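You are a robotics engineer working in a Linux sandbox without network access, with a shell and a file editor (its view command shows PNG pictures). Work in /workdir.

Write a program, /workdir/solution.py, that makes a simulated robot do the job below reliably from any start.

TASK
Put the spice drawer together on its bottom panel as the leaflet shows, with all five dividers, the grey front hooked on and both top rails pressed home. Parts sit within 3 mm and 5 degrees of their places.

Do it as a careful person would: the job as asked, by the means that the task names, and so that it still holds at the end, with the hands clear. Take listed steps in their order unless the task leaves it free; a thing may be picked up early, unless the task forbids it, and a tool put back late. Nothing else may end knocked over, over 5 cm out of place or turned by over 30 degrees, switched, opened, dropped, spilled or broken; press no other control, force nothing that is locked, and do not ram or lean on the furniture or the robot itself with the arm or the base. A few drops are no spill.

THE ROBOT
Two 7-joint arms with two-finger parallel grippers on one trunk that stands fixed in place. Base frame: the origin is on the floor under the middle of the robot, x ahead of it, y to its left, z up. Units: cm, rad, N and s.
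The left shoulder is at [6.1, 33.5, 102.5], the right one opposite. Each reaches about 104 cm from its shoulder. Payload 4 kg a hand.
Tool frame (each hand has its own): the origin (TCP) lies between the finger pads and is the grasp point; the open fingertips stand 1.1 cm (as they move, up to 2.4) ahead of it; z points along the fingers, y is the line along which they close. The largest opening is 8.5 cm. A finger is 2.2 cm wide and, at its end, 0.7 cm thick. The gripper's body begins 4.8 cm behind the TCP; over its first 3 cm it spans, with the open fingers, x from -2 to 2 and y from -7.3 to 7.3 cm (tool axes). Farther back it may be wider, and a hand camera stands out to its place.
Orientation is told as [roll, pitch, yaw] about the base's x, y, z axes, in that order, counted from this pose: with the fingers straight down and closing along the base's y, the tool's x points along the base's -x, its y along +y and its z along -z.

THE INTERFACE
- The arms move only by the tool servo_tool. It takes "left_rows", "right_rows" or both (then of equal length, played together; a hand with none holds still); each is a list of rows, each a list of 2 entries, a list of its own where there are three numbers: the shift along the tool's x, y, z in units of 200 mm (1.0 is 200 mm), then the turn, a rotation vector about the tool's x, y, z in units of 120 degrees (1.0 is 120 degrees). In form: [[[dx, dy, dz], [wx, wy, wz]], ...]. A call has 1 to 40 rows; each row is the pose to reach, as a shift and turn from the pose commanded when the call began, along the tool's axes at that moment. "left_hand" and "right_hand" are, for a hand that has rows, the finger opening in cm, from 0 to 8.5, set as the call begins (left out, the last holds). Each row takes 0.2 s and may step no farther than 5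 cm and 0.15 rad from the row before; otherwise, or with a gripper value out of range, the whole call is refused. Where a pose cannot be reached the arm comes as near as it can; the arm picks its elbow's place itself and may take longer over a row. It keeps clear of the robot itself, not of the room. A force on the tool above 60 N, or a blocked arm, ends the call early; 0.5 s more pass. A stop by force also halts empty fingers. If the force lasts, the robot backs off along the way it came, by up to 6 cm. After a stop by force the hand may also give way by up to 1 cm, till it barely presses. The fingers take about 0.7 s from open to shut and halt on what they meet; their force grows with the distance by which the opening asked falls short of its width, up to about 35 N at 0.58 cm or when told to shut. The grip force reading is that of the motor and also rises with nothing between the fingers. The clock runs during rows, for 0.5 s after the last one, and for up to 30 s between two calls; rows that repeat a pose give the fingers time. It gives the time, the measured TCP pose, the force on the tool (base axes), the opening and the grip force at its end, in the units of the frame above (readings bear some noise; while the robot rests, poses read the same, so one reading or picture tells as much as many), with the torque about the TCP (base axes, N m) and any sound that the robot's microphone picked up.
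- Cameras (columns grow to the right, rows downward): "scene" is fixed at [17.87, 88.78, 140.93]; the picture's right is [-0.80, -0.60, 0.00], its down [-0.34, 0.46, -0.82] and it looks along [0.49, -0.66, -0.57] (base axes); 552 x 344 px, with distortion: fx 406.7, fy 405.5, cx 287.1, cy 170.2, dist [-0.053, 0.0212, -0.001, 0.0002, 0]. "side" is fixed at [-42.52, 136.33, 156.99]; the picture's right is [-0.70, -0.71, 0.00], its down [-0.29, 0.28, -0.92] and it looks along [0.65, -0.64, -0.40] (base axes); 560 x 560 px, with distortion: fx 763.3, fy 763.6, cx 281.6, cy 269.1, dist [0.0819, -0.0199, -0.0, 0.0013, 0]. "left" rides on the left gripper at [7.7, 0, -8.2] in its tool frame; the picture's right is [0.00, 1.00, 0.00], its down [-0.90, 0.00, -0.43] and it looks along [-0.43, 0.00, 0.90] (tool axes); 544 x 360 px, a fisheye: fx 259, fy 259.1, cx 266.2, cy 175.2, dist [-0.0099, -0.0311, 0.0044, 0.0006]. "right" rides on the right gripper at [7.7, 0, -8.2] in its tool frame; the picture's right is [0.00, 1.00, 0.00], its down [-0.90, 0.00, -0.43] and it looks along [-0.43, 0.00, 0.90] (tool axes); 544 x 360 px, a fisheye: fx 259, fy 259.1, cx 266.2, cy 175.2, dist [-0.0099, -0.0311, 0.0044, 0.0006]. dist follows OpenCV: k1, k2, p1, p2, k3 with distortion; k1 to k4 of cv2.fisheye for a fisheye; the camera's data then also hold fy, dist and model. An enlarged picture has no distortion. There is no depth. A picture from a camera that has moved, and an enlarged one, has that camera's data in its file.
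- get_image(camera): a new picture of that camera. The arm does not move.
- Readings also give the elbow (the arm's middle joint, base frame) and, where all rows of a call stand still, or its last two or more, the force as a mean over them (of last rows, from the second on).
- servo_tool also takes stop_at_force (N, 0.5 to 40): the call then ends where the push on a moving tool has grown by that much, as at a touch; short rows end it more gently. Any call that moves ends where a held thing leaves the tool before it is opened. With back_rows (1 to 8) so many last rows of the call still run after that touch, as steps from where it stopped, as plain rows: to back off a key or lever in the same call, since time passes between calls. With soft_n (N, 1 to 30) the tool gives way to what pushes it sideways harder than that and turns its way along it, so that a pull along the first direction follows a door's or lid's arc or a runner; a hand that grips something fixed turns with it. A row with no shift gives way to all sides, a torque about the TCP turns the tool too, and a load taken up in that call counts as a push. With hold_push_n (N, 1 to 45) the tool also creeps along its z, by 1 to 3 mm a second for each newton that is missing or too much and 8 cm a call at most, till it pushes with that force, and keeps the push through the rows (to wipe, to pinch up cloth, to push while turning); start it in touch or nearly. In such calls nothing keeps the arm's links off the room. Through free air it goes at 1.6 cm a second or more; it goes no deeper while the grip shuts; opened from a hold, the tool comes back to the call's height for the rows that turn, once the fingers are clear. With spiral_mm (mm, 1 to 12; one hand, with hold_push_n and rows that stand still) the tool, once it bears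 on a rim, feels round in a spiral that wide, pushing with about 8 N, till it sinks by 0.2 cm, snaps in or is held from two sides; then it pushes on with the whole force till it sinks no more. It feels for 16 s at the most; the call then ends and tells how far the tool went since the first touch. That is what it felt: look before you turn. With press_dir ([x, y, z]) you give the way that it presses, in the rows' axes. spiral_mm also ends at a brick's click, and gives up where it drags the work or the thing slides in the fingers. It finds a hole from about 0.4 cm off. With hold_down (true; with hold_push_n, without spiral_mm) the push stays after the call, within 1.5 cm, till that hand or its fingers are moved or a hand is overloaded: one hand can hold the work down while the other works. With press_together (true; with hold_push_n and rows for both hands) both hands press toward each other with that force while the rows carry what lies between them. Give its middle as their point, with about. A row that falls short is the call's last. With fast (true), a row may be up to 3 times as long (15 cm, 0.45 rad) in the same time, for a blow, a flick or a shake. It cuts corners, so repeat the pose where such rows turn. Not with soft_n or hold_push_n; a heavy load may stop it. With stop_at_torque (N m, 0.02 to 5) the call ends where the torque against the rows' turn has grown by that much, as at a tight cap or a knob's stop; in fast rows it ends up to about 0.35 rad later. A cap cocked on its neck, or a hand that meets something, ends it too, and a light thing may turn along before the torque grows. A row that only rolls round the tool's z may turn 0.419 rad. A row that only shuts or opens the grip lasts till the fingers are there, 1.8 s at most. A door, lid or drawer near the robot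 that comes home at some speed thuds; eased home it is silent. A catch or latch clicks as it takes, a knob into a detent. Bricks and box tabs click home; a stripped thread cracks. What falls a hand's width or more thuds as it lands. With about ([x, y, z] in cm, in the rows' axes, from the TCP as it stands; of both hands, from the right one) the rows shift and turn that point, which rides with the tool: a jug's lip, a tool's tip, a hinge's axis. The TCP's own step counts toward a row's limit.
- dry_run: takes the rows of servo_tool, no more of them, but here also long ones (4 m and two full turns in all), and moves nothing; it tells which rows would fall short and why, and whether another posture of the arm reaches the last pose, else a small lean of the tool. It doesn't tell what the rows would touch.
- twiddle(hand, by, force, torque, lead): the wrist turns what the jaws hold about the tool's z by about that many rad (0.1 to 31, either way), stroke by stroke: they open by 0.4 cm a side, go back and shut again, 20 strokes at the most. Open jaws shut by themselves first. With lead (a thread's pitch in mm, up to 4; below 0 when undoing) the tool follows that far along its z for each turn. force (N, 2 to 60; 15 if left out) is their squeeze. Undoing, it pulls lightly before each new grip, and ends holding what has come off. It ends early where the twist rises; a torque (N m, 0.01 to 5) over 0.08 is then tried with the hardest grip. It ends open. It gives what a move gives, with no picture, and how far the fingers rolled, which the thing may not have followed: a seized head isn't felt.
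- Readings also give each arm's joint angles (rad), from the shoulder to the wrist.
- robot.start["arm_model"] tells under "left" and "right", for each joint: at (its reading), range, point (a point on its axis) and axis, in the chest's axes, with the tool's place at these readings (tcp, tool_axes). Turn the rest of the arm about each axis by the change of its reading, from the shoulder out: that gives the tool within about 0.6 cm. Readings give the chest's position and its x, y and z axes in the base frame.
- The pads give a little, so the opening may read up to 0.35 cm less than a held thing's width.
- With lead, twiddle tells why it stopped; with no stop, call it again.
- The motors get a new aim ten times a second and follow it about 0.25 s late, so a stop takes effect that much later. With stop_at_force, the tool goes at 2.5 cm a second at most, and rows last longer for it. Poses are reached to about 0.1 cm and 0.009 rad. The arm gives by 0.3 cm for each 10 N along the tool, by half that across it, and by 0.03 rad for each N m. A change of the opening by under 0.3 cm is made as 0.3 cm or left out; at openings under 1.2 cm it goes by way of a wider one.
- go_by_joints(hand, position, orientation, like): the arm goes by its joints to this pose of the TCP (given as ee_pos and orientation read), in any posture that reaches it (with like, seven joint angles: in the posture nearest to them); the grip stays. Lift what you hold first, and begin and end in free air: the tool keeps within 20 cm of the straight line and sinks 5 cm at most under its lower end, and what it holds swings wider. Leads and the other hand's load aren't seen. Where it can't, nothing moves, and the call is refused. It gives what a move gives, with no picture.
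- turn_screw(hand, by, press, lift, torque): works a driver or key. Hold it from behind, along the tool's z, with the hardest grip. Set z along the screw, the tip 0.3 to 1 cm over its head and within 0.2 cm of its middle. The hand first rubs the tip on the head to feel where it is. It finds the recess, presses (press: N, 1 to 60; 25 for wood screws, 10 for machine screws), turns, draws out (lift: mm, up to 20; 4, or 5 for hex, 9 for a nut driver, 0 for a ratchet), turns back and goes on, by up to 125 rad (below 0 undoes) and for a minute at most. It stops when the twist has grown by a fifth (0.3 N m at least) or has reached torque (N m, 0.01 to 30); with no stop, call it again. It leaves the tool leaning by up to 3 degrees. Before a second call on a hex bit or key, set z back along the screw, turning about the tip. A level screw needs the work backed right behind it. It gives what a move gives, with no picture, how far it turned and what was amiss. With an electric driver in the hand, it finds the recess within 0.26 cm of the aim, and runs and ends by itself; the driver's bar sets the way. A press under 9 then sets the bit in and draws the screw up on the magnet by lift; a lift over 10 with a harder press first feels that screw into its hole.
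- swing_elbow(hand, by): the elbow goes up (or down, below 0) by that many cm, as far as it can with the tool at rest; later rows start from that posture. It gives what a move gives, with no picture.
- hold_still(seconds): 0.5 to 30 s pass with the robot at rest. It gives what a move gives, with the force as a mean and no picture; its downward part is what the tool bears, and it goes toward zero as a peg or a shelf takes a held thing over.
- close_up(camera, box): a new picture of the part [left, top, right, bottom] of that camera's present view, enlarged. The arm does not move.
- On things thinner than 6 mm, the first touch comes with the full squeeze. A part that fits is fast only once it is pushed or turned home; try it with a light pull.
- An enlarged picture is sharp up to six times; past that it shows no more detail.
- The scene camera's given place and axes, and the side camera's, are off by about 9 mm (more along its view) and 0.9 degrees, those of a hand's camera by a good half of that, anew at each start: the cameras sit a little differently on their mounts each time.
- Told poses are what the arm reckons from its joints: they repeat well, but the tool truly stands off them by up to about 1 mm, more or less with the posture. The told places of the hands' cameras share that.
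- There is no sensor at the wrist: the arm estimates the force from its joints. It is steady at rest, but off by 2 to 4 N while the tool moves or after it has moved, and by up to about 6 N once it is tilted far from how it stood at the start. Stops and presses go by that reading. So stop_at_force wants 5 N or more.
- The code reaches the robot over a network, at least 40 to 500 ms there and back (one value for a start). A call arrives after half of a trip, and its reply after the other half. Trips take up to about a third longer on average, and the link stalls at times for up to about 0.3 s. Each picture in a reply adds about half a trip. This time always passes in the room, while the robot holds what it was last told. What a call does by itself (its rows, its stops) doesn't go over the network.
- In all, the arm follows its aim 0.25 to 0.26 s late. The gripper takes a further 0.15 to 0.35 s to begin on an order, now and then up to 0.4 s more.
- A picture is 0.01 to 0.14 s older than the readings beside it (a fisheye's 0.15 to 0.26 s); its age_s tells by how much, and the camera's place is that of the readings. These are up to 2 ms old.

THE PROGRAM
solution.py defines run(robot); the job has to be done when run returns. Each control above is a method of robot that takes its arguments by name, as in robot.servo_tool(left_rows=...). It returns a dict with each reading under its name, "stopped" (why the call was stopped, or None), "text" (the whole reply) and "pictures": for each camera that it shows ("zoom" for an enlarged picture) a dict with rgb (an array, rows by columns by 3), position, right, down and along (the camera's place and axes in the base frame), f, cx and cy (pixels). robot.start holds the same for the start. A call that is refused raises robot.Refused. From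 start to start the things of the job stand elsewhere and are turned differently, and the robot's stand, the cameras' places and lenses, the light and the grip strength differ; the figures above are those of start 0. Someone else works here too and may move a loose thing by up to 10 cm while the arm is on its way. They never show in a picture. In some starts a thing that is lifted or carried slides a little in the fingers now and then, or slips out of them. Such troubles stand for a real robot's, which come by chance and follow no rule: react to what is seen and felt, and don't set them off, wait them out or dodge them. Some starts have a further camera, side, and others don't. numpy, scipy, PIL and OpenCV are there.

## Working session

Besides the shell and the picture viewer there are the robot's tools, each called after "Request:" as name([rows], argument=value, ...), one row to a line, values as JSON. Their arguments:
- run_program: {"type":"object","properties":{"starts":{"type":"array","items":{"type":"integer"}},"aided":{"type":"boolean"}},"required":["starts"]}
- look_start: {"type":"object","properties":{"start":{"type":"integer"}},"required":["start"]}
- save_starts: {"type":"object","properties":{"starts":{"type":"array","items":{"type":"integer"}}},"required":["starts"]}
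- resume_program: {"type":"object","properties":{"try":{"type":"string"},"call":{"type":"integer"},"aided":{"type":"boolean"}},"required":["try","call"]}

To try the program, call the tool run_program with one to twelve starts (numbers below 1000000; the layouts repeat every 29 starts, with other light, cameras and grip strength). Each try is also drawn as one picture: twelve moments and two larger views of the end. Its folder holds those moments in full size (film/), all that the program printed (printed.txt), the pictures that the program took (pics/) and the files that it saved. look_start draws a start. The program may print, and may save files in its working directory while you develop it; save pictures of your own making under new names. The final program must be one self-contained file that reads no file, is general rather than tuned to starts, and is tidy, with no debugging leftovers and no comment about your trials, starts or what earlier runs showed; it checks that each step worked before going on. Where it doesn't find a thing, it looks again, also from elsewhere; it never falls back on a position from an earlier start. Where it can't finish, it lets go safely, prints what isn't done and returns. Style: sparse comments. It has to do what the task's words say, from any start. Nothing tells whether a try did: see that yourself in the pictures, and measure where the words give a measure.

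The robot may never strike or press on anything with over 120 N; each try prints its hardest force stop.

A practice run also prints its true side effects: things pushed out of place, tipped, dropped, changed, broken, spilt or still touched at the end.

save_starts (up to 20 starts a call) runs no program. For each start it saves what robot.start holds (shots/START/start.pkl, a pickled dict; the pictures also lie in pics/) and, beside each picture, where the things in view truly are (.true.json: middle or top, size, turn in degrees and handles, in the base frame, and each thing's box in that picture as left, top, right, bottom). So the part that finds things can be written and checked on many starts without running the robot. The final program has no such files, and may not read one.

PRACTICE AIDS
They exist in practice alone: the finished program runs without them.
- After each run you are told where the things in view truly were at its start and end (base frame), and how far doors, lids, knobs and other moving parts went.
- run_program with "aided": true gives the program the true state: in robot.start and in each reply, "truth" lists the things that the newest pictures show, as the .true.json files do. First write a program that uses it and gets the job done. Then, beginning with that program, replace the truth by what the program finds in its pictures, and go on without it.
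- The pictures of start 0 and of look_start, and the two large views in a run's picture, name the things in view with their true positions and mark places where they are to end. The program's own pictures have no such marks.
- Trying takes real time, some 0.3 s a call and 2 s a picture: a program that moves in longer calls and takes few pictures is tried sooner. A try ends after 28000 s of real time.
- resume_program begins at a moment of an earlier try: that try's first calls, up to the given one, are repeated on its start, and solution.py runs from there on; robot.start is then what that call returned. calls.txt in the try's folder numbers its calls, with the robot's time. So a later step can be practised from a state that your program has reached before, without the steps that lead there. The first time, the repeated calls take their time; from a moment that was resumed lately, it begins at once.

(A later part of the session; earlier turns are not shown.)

```bash
cd /workdir; ls; wc -l src/*.py solution.py; cat src/g_job.py
```

```text
dev
pics
runs
shots
solution.py
src
start0
view
   113 src/a_geom.py
    63 src/b_parts.py
   187 src/c_vision.py
   240 src/d_arms.py
   101 src/e_find.py
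   107 src/f_plan.py
   496 src/g_job.py
  1454 solution.py
  2761 total


BENCH = 74.0
# Kinds that stand together, and where to look first for them, counted sideways from the panel.
GROUPS = {("dark", "light"): -25, ("side", "end"): 28, ("front",): 48, ("rail",): -38}
# Shifts tried after a part has landed on a rim: along it, and across it at the end that was caught.
NUDGES = [(0, 0), (0, 0), (0, 0.08), (0, -0.08), (0.1, 0), (-0.1, 0), (0, 0.15), (0, -0.15), (0.2, 0), (-0.2, 0)]
FIRM_HOLD = (0.05, 0.05, 0.05, 0.001, 0.004, 0.004)
TIPS = [(-11, 0, 0), (11, 0, 0)]


def group_of(kind):
    return next(kinds for kinds in GROUPS if kind in kinds)


class Job:
    def __init__(self, robot):
        readings = dict(robot.start)
        self.arms = [Arm(robot, hand, readings) for hand in HANDS]
        self.arms[0].other, self.arms[1].other = self.arms[::-1]
        self.base = Node(flat(65, 20, BENCH))
        self.panel = Body(SHAPES["panel"], [self.base], "panel")
        self.loose, self.placed, self.racks = [], [], []
        self.centre = self.base.T[:2, 3]
        self.random = np.random.default_rng(0)

    @property
    def bench(self):
        return self.base.T[2, 3]

    @property
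    def drawer(self):
        return [self.panel] + self.placed

    @property
    def scene(self):
        return self.drawer + self.loose

    def left_to_fit(self, kind):
        return COUNT[kind] - sum(b.kind == kind for b in self.placed)

    def unfound(self, kind):
        return self.left_to_fit(kind) - sum(b.kind == kind for b in self.loose)

    def free_seats(self, kind):
        return [seat for seat in SEATS[kind] if self.left_to_fit(kind) and all(b.seat is not seat for b in self.placed)]

    def fly(self, arm, *poses, grip=None):
        """Goes to the poses by way of a level at which the hand and its load clear all parts."""
        level = self.bench + 15
        if arm.load:
            level = max(level, self.bench + 10.5 - arm.hold[:3, 3] @ poses[0][2, :3])
        up, over = (arm.drawn_in(raised(T, max(level - T[2, 3], 0)), 72) for T in (arm.aim, poses[0]))
        arm.travel([up], [over, *poses], grip)

    def park(self, arm):
        T = hand_pose((40, 45 * np.sign(arm.kin.shoulder[1]), self.bench + 32), 0, 0.3)
        if np.linalg.norm(arm.T[:3, 3] - T[:3, 3]) > 3:
            self.fly(arm, T)

    def use(self, arm):
        self.park(arm.other)
        if not arm.calibrated:
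            self.calibrate(arm)

    # Finding things

    def spots(self, first):
        """Points of the bench to look at: the given one, then others by their distance from it."""
        x, y = self.centre
        grid = [(x + dx, y + dy) for dx in (-8, 8, 22) for dy in range(-52, 70, 15) if y + dy > -42]
        return [tuple(first)] + sorted(grid, key=lambda p: np.hypot(1.5 * (p[0] - first[0]), p[1] - first[1]))

    def view_from(self, arm, T, sigma=(0,) * 6):
        """A view from T, or from as near to it as the arm comes."""
        with contextlib.suppress(Trouble):
            self.fly(arm, arm.drawn_in(T), grip=8.5)
        return arm.look(sigma=sigma)

    def view_of(self, spot, arm=None):
        T = hand_pose((min(spot[0] - 8, self.centre[0] + 16), max(spot[1], -38), self.bench + 26), 0, 0.5)
        if arm is None:
            left, right = self.arms
            arm = left if left.kin.stretch(T) < max(EASY_STRETCH + 4, right.kin.stretch(T)) else right
            self.use(arm)
        return self.view_from(arm, T)

    def find_drawer(self):
        arm, before = self.arms[0], self.base.T
        self.park(arm.other)
        for spot in self.spots(before[:2, 3])[:12]:
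            view = self.view_of(spot, arm)
            if self.placed:
                kind = "rail" if self.left_to_fit("rail") < 2 else "side"
                found = standing([view], kind, self.bench + SEATS[kind][0][2, 3], [], 5)
                found = [b.T @ inv(seat) for _, b in found[:4] for seat in SEATS[kind]] + [before]
            else:
                found = [b.T for _, b in standing([view], "panel", self.bench, [], 3)[:1]]
            fits = []
            for T, turn in itertools.product(found, (0, math.pi)):
                self.base.T = raised(T, (before - T)[2, 3] * arm.calibrated) @ flat(0, 0, 0, turn)
                if not self.placed or abs(yaw_of(inv(before) @ self.base.T)) < QUARTER:
                    fits.append((self.locate([view]), self.base.T))
            score, self.base.T = max(fits + [(0.78, before)], key=lambda f: f[0])
            if score > 0.78:
                return
        raise Trouble("the bottom panel was not found")

    def locate(self, views, wide=True):
        """Fits the drawer and a held part to the views. Returns how well the drawer fits."""
        self.base.loosen((0.5, 0.5, 0.05, 0.001, 0.001, 0.03))
        bodies = self.drawer + [arm.load for arm in self.arms if arm.load]
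        fit(views, bodies, self.scene, widths=(0.4, 0.2, 0.1, 0.05, 0.035) if wide else (0.1, 0.05, 0.035))
        self.base.T = flat(*self.base.T[:3, 3], yaw_of(self.base.T))
        return support(views, self.drawer, bodies + self.loose)

    def calibrate(self, arm):
        """Finds how the hand's camera sits on its mount, from views of the drawer from several sides."""
        for _ in range(3):
            views, before = [], self.base.T
            way = math.atan2(*(before[:3, 3] - arm.kin.shoulder)[1::-1])
            for heading, tilt, back in ((0, 0.45, 3), (1.2, 0.6, 5), (-1.2, 0.6, 5), (0, 0.8, 10)):
                T = flat(*before[:3, 3], way + heading) @ hand_pose((-back, 0, 15 + 5 * bool(self.placed)), 0, tilt)
                if arm.kin.stretch(T) > EASY_STRETCH + 6:
                    T = flat(*before[:3, 3], way + heading / 3) @ hand_pose((-back, 0, 22), 0, tilt + 0.25)
                views.append(self.view_from(arm, T, (0.02, 0.02, 0.02, 0.0005, 0.0005, 0.0005)))
            self.base.loosen((0.1, 0.1, 0.05, 0, 0, 0.01) if arm.other.calibrated else (1, 1, 1, 0, 0, 0.03))
            fit(views, self.drawer, self.scene, widths=(0.8, 0.4, 0.2, 0.1, 0.05, 0.035))
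            if min(support([view], self.drawer, self.scene) for view in views) > 0.77:
                arm.mount.loosen((0,) * 6)
                arm.calibrated = True
                return
            arm.mount.T, self.base.T = arm.told_mount, before
            self.find_drawer()
            self.park(arm.other)
        raise Trouble(f"the {arm.hand} camera could not be calibrated")

    def search(self, kinds, first=None):
        """Looks over the bench until all loose parts of these kinds are known."""
        spots = self.spots(self.centre + (2, GROUPS[kinds]) if first is None else first)
        seen = []
        while any(self.unfound(kind) for kind in kinds):
            if not spots or len(seen) > 24:
                raise Trouble(f"a {' or '.join(k for k in kinds if self.unfound(k))} was not found")
            seen.append(spots.pop(0))
            view = self.view_of(seen[-1])
            floor = self.bench + RACK_FLOOR * (kinds[0] in RACKED)
            found = [f for kind in kinds if self.unfound(kind)
                     for f in standing([view], kind, floor, self.scene, COUNT[kind] + 3)]
            doubtful = []
            for score, body in sorted(found, key=lambda f: -f[0]):
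                if not self.unfound(body.kind) or score < 0.6 or any(overlap(body, b) for b in self.scene):
                    continue
                off_centre = min(np.linalg.norm(body.T[:2, 3] - spot) for spot in seen) > 5
                if score > (0.9 if off_centre else 0.84):
                    self.loose.append(body)
                    if body.kind in RACKED:
                        self.racks.append(Body(RACK, [Node(raised(body.T, -RACK_FLOOR))]))
                elif off_centre:
                    doubtful.append(body)
            spots[:0] = [tuple(b.T[:2, 3]) for b in doubtful if self.unfound(b.kind)][:1]

    def confirm(self, part, view):
        """Refines a loose part's place from close by, and makes sure that it stands as it was found."""
        node, start, fits = part.chain[0], part.T, []
        for turn in (0, math.pi) if part.kind in ("side", "end") else (0,):
            node.T = start @ flat(0, 0, 0, turn)
            node.loosen((0.5, 0.5, 0, 0, 0, 0.03))
            fit([view], [part], self.scene, widths=(0.3, 0.15, 0.07, 0.035))
            fits.append((support([view], [part], self.scene), node.T))
        score, node.T = max(fits, key=lambda f: f[0])
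        if score < 0.78:
            raise Missing(f"the {part.kind} is not where it was")
        if score > fits[0][0]:
            raise Trouble(f"the {part.kind} faces the other way")

    def slide(self, arm, views):
        """How far the held part has moved in the fingers. If it has, its hold is measured anew."""
        part, node = arm.load, arm.load.chain[1]
        part.chain[0] = views[0].chain[0]
        score = support(views, [part], self.scene)
        if score > 0.9:
            return 0
        probe, pivot = Node(node.T), inv(node.T)[:3, 3]
        ghost, fits = Body(part.shape, [part.chain[0], probe]), [(score + 0.1, node.T)]
        for drop, pitch in itertools.product((-0.4, 0, 0.5, 1, 1.5), (0, -0.04, 0.04, -0.1, 0.1, -0.2, 0.2)):
            probe.T = node.T @ pose(pivot - (0, 0, drop), (0, pitch, 0)) @ pose(-pivot)
            probe.loosen((0.2, 0.02, 0.5, 0.001, 0.008, 0.002))
            fit(views, [ghost], self.scene)
            fits.append((support(views, [ghost], self.scene) - 0.03 * bool(pitch) - 0.2 * abs(pitch), probe.T))
        before, (score, node.T) = node.T, max(fits, key=lambda f: f[0])
        node.loosen(FIRM_HOLD)
        return np.abs(apply(node.T, TIPS) - apply(before, TIPS)).max() if score > 0.78 else math.inf

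    def check_hold(self, arm, views):
        if self.slide(arm, views) > 0.6:
            raise Slipped(f"the {arm.load.kind} slid in the fingers")

    def sight(self, arm, zoom=False, wide=False):
        """Measures the held part against the drawer, in one picture."""
        part, views = arm.load, [arm.look()]
        (self.check_hold if wide else self.slide)(arm, views)
        if zoom:
            s, x = np.sign(inv(arm.hold)[0, 0]), part.shape.hi[0]
            end = itertools.product((s * (x - 5), s * (x + 1.5)), (-2, 2), (-1, HEIGHT[part.kind]))
            views.append(arm.look(apply(part.T, list(end))))
            views[1].chain[0] = part.chain[0]
        before = self.base.T
        if self.locate(views, wide) < 0.75:
            self.base.T = before
            raise Trouble("the drawer is not where it was")

    # Moving things

    def make_room(self):
        """Slides the panel with the fingertips to where the arms reach all round it."""
        arm, seats = self.arms[0], {kind: self.free_seats(kind) for kind in SEATS}
        obstacles = self.racks + [b for b in self.loose if b.kind not in RACKED]
        goal = working_place(self.arms, self.base.T, self.loose, seats, obstacles)[:2, 3]
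        for near_enough in (0.5, 1.2, 1.2):
            shift = np.r_[goal - self.base.T[:2, 3], 0]
            if np.linalg.norm(shift) < near_enough:
                return
            self.use(arm)
            top = PANEL_TOP + HEIGHT["dark"] * (self.left_to_fit("dark") < 2) + fingertip(6.5)
            presses = [self.base.T @ hand_pose((0, 0, top), heading, 0) for heading in (0, math.pi)]
            T = arm.drawn_in(max(presses, key=lambda T: T[:2, 0] @ (T[:2, 3] - arm.kin.shoulder[:2])), 70)
            self.fly(arm, raised(T, 1), grip=6.5)
            arm.move(raised(T, -0.8), pace=0.3, stop_at_force=6)
            arm.move(*[arm.aim] * 5, pose(shift + 0.5 * unit(shift)) @ arm.aim, pace=0.5, hold_push_n=20)
            arm.move(raised(arm.aim, 1), pace=0.3)
            arm.go(frame(arm.T[:3, 3] + (0, 0, 2), T[:3, :3]))
            self.base.T = pose(shift) @ self.base.T
            self.find_drawer()

    def plan(self, kind):
        for last_try in (False, True):
            goals = [self.base.T @ seat for seat in self.free_seats(kind)]
            if kind == "front" and not last_try:
                goals = [goal for goal in goals if room(SHAPES[kind], goal, self.racks) > 0.4]
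            plan = share_out(self.arms, [b for b in self.loose if b.kind == kind], goals)
            if plan:
                return plan[0]
            self.make_room()
        raise Trouble(f"no arm can bring the {kind} to its place")

    def take(self, arm, part, G):
        """Grips a loose part, measures how it lies in the fingers and lifts it off."""
        kind, node = part.kind, part.chain[0]
        self.fly(arm, arm.drawn_in(raised(part.T @ G, 9), 71), grip=THICK[kind] + 1.8)
        self.confirm(part, arm.look())
        arm.go(raised(part.T @ G, 3.5))
        if arm.move(part.T @ G, stop_at_force=8, pace=0.5):
            raise Missing(f"the fingers met something on their way to the {kind}")
        arm.grip(0)
        view = arm.look()
        node.loosen((0.2, 0.2, 0.03, 0.005, 0.003, 0.02))
        fit([view], [part], self.scene)
        if abs(arm.opening - THICK[kind]) > 0.2 or support([view], [part], self.scene) < 0.75:
            raise Missing(f"the fingers did not close on the {kind}")
        self.loose.remove(part)
        arm.load, part.home = part, node.T
        part.chain = [view.chain[0], Node(inv(view.chain[0].T) @ node.T, FIRM_HOLD)]
        arm.go(raised(arm.aim, 2.5), pace=0.8)
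        self.check_hold(arm, [arm.look()])

    def release(self, arm, kind):
        arm.load = None
        arm.play([arm.T] * 2)
        arm.grip(THICK[kind] + 1.4)
        arm.move(raised(arm.aim, 3.5), pace=2)

    def put_back(self, arm):
        part = arm.load
        if np.linalg.norm((arm.T @ arm.hold - part.home)[:2, 3]) > 1:
            arm.go(raised(arm.aim, 1.5), pace=0.5)
            self.fly(arm, arm.drawn_in(raised(part.home, 3) @ inv(arm.hold), 72))
            self.slide(arm, [arm.look()])
        arm.go(raised(part.home, 2) @ inv(arm.hold), pace=1)
        self.settle(arm, raised(part.home, 2))
        self.sink(arm, part.home)

    # Fitting parts

    def target(self, kind, seat):
        """The seat, shifted with the walls that guide the part."""
        walls = [b for b in self.placed if b.kind == GUIDE[kind]]
        if not walls:
            return self.base.T @ seat
        tips = []
        for tip in apply(seat, TIPS):
            wall = min(walls, key=lambda b: abs(apply(inv(b.seat), tip)[1]))
            tips.append(apply(wall.chain[1].T @ inv(wall.seat), tip))
        way = tips[1] - tips[0]
        return self.base.T @ flat(*np.mean(tips, 0)[:2], seat[2, 3], math.atan2(way[1], way[0]))

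    def settle(self, arm, goal):
        """Brings the held part to the goal. The joints stick a little, so each try comes in afresh."""
        aim = goal @ inv(arm.hold)
        for k in range(10):
            miss = twist(inv(goal) @ arm.T @ arm.hold)
            if abs(miss[5]) < 0.0015 + 0.0002 * k and np.abs(miss[3:5]).max() < 0.006:
                break
            arm.play([raised(aim, 0.8) @ pose((0, 0, 0), self.random.normal(0, 0.02, 3)), aim, aim])
        for k in range(12):
            miss = twist(inv(goal) @ arm.T @ arm.hold)
            if np.abs(miss[:2]).max() < 0.02 + 0.002 * k and abs(miss[2]) < 0.08:
                break
            aim = frame((goal - arm.T @ arm.hold + arm.T)[:3, 3], arm.aim[:3, :3])
            away = np.r_[self.random.normal(0, 0.3, 2), self.random.uniform(0.5, 1)]
            arm.play([pose(away) @ aim, aim, aim])

    def heights(self, arm, goal):
        """How far the two ends of the held part are above the goal."""
        return apply(inv(goal) @ arm.T @ arm.hold, TIPS)[:, 2]

    def enter(self, arm, seat):
        """Lowers the held part a little way into its grooves or onto its pegs."""
        kind, caught = arm.load.kind, 0
        entry = ENTRY[kind]
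        # The front comes down with its foot swung out, clear of the panel's edge.
        lean = pose((0, 0, 5.2)) @ pose(rotvec=(-0.025 * (kind == "front"), 0, 0)) @ pose((0, 0, -5.2))
        for along, across in NUDGES:
            arm.go(raised(self.target(kind, seat), entry + 0.3) @ lean @ inv(arm.hold), pace=1.5)
            self.sight(arm, zoom=True)
            nudge = flat(along, across / (1 + abs(caught)), 0, across * caught / 22)
            self.settle(arm, raised(self.target(kind, seat), entry + 0.3) @ nudge @ lean)
            top = arm.aim
            arm.play([raised(top, -depth) for depth in (0.2, 0.4, 0.55, 0.7, 0.7, 0.7)])
            self.sight(arm)
            heights = self.heights(arm, self.base.T @ seat)
            if heights.max() < entry - 0.2:
                return
            caught = np.sign(heights[1] - heights[0]) * (np.ptp(heights) > 0.15)
            arm.go(raised(top, 0.3))
        raise Trouble(f"the {kind} does not go in")

    def sink(self, arm, goal):
        """Lowers the held part to the goal, working it past what it catches on. Returns whether it sits."""
        line = arm.aim
        for k, (along, across) in enumerate(NUDGES):
            if k:
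                arm.go(raised(arm.T, 0.4))
            aim = frame(np.r_[line[:2, 3] + goal[:2, :2] @ (along, across), arm.aim[2, 3]], line[:3, :3])
            arm.move(aim, raised(aim, -self.heights(arm, goal).mean() - 0.2), pace=0.25, stop_at_force=7)
            if self.heights(arm, goal).max() > 0.2:
                self.slide(arm, [arm.look()])
            if self.heights(arm, goal).max() < 0.2 + 0.01 * k:
                return True
        return False

    def push(self, arm, force):
        arm.play([arm.aim] * 10, hold_push_n=force, press_dir=(-arm.aim[2, :3]).tolist())

    def press_home(self, arm, rail, snaps):
        """Presses a rail with the shut fingertips until it snaps."""
        lean = arm.aim[:3, :3]
        corners = apply(frame((0, 0, 0), lean), [(x, 0, fingertip(0)) for x in (-1.1, 1.1)])
        tip = corners[corners[:, 2].argmin()]
        for x in (0, -PEG_X / 2, PEG_X / 2, -PEG_X, PEG_X, 0):
            T = frame(apply(rail.T, (x, 0, HEIGHT["rail"])) - tip, lean)
            if arm.snaps > snaps or arm.kin.stretch(raised(T, 2)) > MAX_STRETCH:
                continue
            arm.go(raised(T, 2))
            arm.grip(0)
            arm.move(raised(T, -0.5), pace=0.3, stop_at_force=6)
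            for force in (25, 45):
                if arm.snaps == snaps:
                    self.push(arm, force)
            arm.go(raised(T, 2))
        if arm.snaps == snaps:
            print("A rail was pressed hard all along, but gave no snap.")

    def fit_part(self, arm, seat):
        kind, snaps = arm.load.kind, arm.snaps
        over = raised(self.target(kind, seat), max(ENTRY[kind] + 2, 7.6 * (kind == "front")))
        over = over @ pose((0, -0.7 * (kind == "front"), 0)) @ inv(arm.hold)
        midway = pose((min(self.base.T[0, 3] - over[0, 3], 0), 0, 0)) @ over
        self.fly(arm, raised(midway, self.bench + 10.5 - (over @ arm.hold)[2, 3]), arm.drawn_in(raised(over, 3), 72),
                 arm.drawn_in(over, 72))
        self.sight(arm, wide=True)
        if kind == "front":
            arm.go(raised(self.target(kind, seat), ENTRY[kind] + 0.5) @ pose((0, -0.6, 0)) @ inv(arm.hold), pace=1.5)
        self.enter(arm, seat)
        if not self.sink(arm, self.base.T @ seat):
            raise Trouble(f"the {kind} sticks above its seat")
        for force in {"rail": (12, 20, 28), "front": ()}.get(kind, (8,)):
            if arm.snaps == snaps:
                self.push(arm, force)
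        self.release(arm, kind)

    def check(self, arm, part, seat, snapped):
        """Looks at a part that was let go over its seat. It counts as fitted if it sits there, else as loose."""
        kind = part.kind
        part.seat = min(self.free_seats(kind), key=lambda s: np.linalg.norm(s[:2, 3] - seat[:2, 3]))
        node = Node(inv(self.base.T) @ self.target(kind, part.seat))
        part.chain, probe, others = [self.base, node], Node(part.home), self.scene
        ghost, fits = Body(part.shape, [probe]), [(0.6, part.T if snapped else part.home)]
        self.placed.append(part)
        for rise in (6, 7):
            arm.move(arm.drawn_in(raised(arm.aim, rise), 71))
            views = [arm.look()]
            self.locate(views)
            for height in [0] if snapped else np.arange(0, ENTRY[kind] + 0.4, 0.4):
                probe.T = raised(part.T, height)
                probe.loosen((0.15, 0.15, 0.15, 0.02, 0.01, 0.01))
                fit(views, [ghost], others)
                score = support(views, [ghost], others)
                fits.append((score - 0.18 * (height > 0), probe.T))
                if score > 0.9:
                    break
            T = max(fits, key=lambda f: f[0])[1]
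            miss = twist(inv(self.base.T @ part.seat) @ T)
            if snapped or np.abs(miss[:3]).max() < 0.3:
                node.T = part.seat @ flat(miss[0], miss[1], 0, miss[5])
                node.prior, node.sigma = part.seat, np.array((0.05, 0.05, 0, 0.02 * (kind == "front"), 0, 0.003))
                return True
        self.placed.remove(part)
        part.chain = [Node(T)]
        self.loose.append(part)
        return False

    def recover(self, arm, part, seat):
        """Frees the hand after a try that went wrong. Returns whether the part was lost over its seat."""
        if arm.load:
            with contextlib.suppress(Slipped):
                self.put_back(arm)
        tool = arm.T
        self.release(arm, part.kind)
        if part in self.loose:
            return False
        if np.linalg.norm((tool @ part.chain[1].T - self.base.T @ seat)[:2, 3]) < 1.5:
            return True
        part.chain = [Node(part.home)]
        self.loose.append(part)
        return False

    def fit_next(self, kind):
        """One try at fitting a part of this kind."""
        kinds = group_of(kind)
        self.search(kinds)
        move = self.plan(kind)
        arm, part, seat = move.arm, move.part, inv(self.base.T) @ move.goal
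        self.use(arm)
        snaps, place = arm.snaps, part.T[:2, 3]
        try:
            self.take(arm, part, move.grasp)
            self.fit_part(arm, seat)
        except Trouble as trouble:
            print(f"Trying again: {trouble}.")
            if not self.recover(arm, part, seat):
                if isinstance(trouble, Missing):
                    self.loose = [b for b in self.loose if b.kind not in kinds]
                    self.search(kinds, place)
                elif not isinstance(trouble, Slipped):
                    part.bad_grasps.append(move.grasp)
                    self.find_drawer()
                return
        if self.check(arm, part, seat, arm.snaps > snaps) and kind == "rail":
            self.press_home(arm, part, snaps)

    def assemble(self):
        self.find_drawer()
        self.calibrate(self.arms[0])
        self.centre = self.base.T[:2, 3]
        for kinds in list(GROUPS)[:3]:
            self.search(kinds)
        self.make_room()
        for kind in SEATS:
            for _ in range(COUNT[kind] + 8):
                if self.left_to_fit(kind):
                    self.fit_next(kind)
            if self.left_to_fit(kind):
                raise Trouble(f"the {kind} could not be fitted")
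        self.find_drawer()

    def withdraw(self):
        """Sets down what a hand still holds, and takes both hands away."""
        for arm in self.arms:
            with contextlib.suppress(Trouble):
                if arm.load:
                    arm.move(raised(arm.aim, -20), pace=0.5, stop_at_force=6)
                    self.release(arm, arm.load.kind)
            with contextlib.suppress(Trouble):
                self.park(arm)


def run(robot):
    job = Job(robot)
    try:
        job.assemble()
        print("The drawer is assembled.")
    except Trouble as trouble:
        todo = ", ".join(f"{job.left_to_fit(kind)} {kind}" for kind in SEATS if job.left_to_fit(kind))
        print(f"Not done: {trouble}. Still to fit: {todo or 'nothing'}.")
    job.withdraw()
```

```bash
cd /workdir; cat src/a_geom.py src/b_parts.py
```

```text
"""Assembles the spice drawer. Units: cm, rad, N."""
import collections
import contextlib
import copy
import functools
import itertools
import math

import cv2
import numpy as np
from scipy.spatial.transform import Rotation

HANDS = ("left", "right")
DOWN = np.diag([-1.0, 1.0, -1.0])


def pose(p=(0, 0, 0), rotvec=(0, 0, 0)):
    T = np.eye(4)
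    T[:3, :3] = cv2.Rodrigues(np.array(rotvec, float))[0]
    T[:3, 3] = p
    return T


def frame(p, R):
    T = pose(p)
    T[:3, :3] = R
    return T


def flat(x, y, z, yaw=0.0):
    return pose((x, y, z), (0, 0, yaw))


def inv(T):
    return frame(-T[:3, :3].T @ T[:3, 3], T[:3, :3].T)


def twist(T):
    return np.r_[T[:3, 3], Rotation.from_matrix(T[:3, :3]).as_rotvec()]


def apply(T, P):
    return np.asarray(P, float) @ T[:3, :3].T + T[:3, 3]


def raised(T, dz):
    return pose((0, 0, dz)) @ T


def yaw_of(T):
    return math.atan2(T[1, 0], T[0, 0])


def unit(v):
    v = np.asarray(v, float)
    return v / np.maximum(np.linalg.norm(v, axis=-1, keepdims=True), 1e-9)


def span(x, y, z):
    return [[min(x), min(y), min(z)], [max(x), max(y), max(z)]]


class Shape:
    """A union of boxes, with points along its outer edges. Trim hides what lies behind it but gives no edges."""

    def __init__(self, boxes, trim=(), step=0.7):
        solid = np.array(boxes, float).reshape(-1, 2, 3)
        self.boxes = np.array(list(boxes) + list(trim), float)
        self.lo, self.hi = self.boxes[:, 0].min(0), self.boxes[:, 1].max(0)
        rows = []
        for a in range(3):
            b, c = (a + 1) % 3, (a + 2) % 3
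            cuts = np.unique(solid[:, :, a].round(4))
            for u, v in sorted({(p[i, b], p[j, c]) for p in solid for i in (0, 1) for j in (0, 1)}):
                probe = np.zeros((len(cuts) - 1, 4, 3))
                probe[..., a] = (cuts[1:] + cuts[:-1])[:, None] / 2
                probe[..., b] = u + np.array([-1, -1, 1, 1]) * 0.005
                probe[..., c] = v + np.array([-1, 1, -1, 1]) * 0.005
                filled = ((probe[..., None, :] > solid[:, 0]) & (probe[..., None, :] < solid[:, 1])).all(-1).any(-1)
                corner = np.where(filled.sum(1) == 1, filled.argmax(1), -1)
                for k, run in itertools.groupby(range(len(corner)), lambda i: corner[i]):
                    run = list(run)
                    start, length = cuts[run[0]], cuts[run[-1] + 1] - cuts[run[0]]
                    if k < 0 or length < 0.3:
                        continue
                    n = max(2 if length > 0.5 else 1, round(length / step))
                    for i in range(n):
                        row = np.zeros((4, 3))
                        row[0, [a, b, c]] = start + 0.06 + (length - 0.12) * (i + 0.5) / n, u, v
                        row[1, a] = (length - 0.12) / n
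                        row[2, b] = 1 if k < 2 else -1
                        row[3, c] = 1 if k % 2 == 0 else -1
                        rows.append(row)
        rows = np.array(rows).reshape(-1, 4, 3)
        self.points, self.along, self.normals = rows[:, 0], rows[:, 1], rows[:, 2:]

    def hits(self, origin, points):
        """Which of the sight lines from origin to the points pass through the shape."""
        with np.errstate(divide="ignore", invalid="ignore"):
            k = 1 / (points - origin + 1e-12)

        def through(boxes, k):
            t0, t1 = (boxes[:, 0] - origin) * k[:, None], (boxes[:, 1] - origin) * k[:, None]
            near, far = np.minimum(t0, t1).max(-1), np.maximum(t0, t1).min(-1)
            return ((near < far) & (far > 0) & (near < 1)).any(1)

        hit = through(np.array([[self.lo, self.hi]]), k)
        hit[hit] = through(self.boxes, k[hit])
        return hit

    def distance(self, points):
        gap = np.maximum(self.boxes[:, 0] - points[:, None], points[:, None] - self.boxes[:, 1])
        return (np.linalg.norm(np.maximum(gap, 0), axis=-1) + np.minimum(gap.max(-1), 0)).min(1)


# Each part's axes: x along it, z up, origin in the middle of its underside. Grooves and hooks face +y.
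SIGNS = (-1, 1)
PANEL_TOP, WALL = 1.2, 5.6
SIDE_Y, END_X, FRONT_X = 11.35, 10.9, 13.45
DARK_Y, LIGHT_X = (-3.6, 3.6), (-5.4, 0.0, 5.4)
PEG_X, HOOK_X = 8.125, 7.2
GROOVE = 0.4


def around(centre, half):
    return centre - half, centre + half


def between(length, cuts):
    ends = [-length / 2] + [c + s * w / 2 for c, w in sorted(cuts) for s in SIGNS] + [length / 2]
    return list(zip(ends[::2], ends[1::2]))


def grooved(length, thick, grooves):
    t = thick / 2
    return [span(around(0, length / 2), (-t, t - GROOVE), (0, WALL))] + [
        span(x, (t - GROOVE, t), (0, WALL)) for x in between(length, grooves)]


def slotted(length, slots, whole, cut):
    return [span(around(0, length / 2), (-0.3, 0.3), whole)] + [
        span(x, (-0.3, 0.3), cut) for x in between(length, [(c, 0.7) for c in slots])]


SHAPES = {
    "panel": Shape([span((-12.5, 12.5), (-12, 12), (0, PANEL_TOP))] + [
        span(around(a * PEG_X, 1.09), around(b * SIDE_Y, 0.28), (PANEL_TOP, 2.36)) for a in SIGNS for b in SIGNS]),
    "side": Shape(grooved(24.96, 1.3, [(x, 0.7) for x in LIGHT_X] + [(s * END_X, 1.3) for s in SIGNS]),
                  [span(around(s * PEG_X, 0.3), (-0.3, 0.3), (WALL, 6.4)) for s in SIGNS]),
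    "end": Shape(grooved(22.1, 1.2, [(y, 0.7) for y in DARK_Y])),
    "dark": Shape(slotted(21.3, LIGHT_X, (0, 2.45), (2.45, 5))),
    "light": Shape(slotted(22.1, DARK_Y, (2.55, 5), (0, 2.55))),
    "rail": Shape([span((-12.48, 12.48), (-0.64, 0.64), (0, 1.27))]),
    "front": Shape([span((-12.83, 12.83), (-0.89, 0.89), (0, 8.77))] + [
        box for s in SIGNS for box in (span(around(s * HOOK_X, 0.9), (0.89, 3.44), (6.55, 6.8)),
                                       span(around(s * HOOK_X, 0.9), (3.19, 3.44), (5.2, 6.55)))],
                   [span((-5.2, 5.2), (-3.1, -2.2), (3.9, 4.9))]),
}
HEIGHT = {"panel": PANEL_TOP, "side": WALL, "end": WALL, "dark": 5.0, "light": 5.0, "rail": 1.27, "front": 8.77}
THICK = {"panel": 24.0, "side": 1.3, "end": 1.2, "dark": 0.6, "light": 0.6, "rail": 1.3, "front": 1.8}


def fingertip(opening):
    return 2.38 - 1.28 * (opening / 8.5) ** 2.2


def gripper_shape(opening, whole=False):
    w, tip = opening / 2, fingertip(opening)
    boxes = [span((-3.9, 3.9), (-4.4, 4.4), (-15, -6.6))]
    for s in SIGNS:
        boxes += [span((-1.2, 1.2), (s * w, s * (w + 0.9)), (tip - 2, tip)),
                  span((-1.2, 1.2), (s * w, s * (w + 1.5)), (tip - 4.2, tip - 2)),
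                  span((-2, 2), (s * w, s * max(w + 3.1, 4.8)), (-8, tip - 4.2))]
    if whole:
        boxes += [span((3.9, 10.5), (-3, 3), (-13, -7)), span((-4.7, 4.7), (-4.7, 4.7), (-36, -15))]
    return Shape([], boxes)
```

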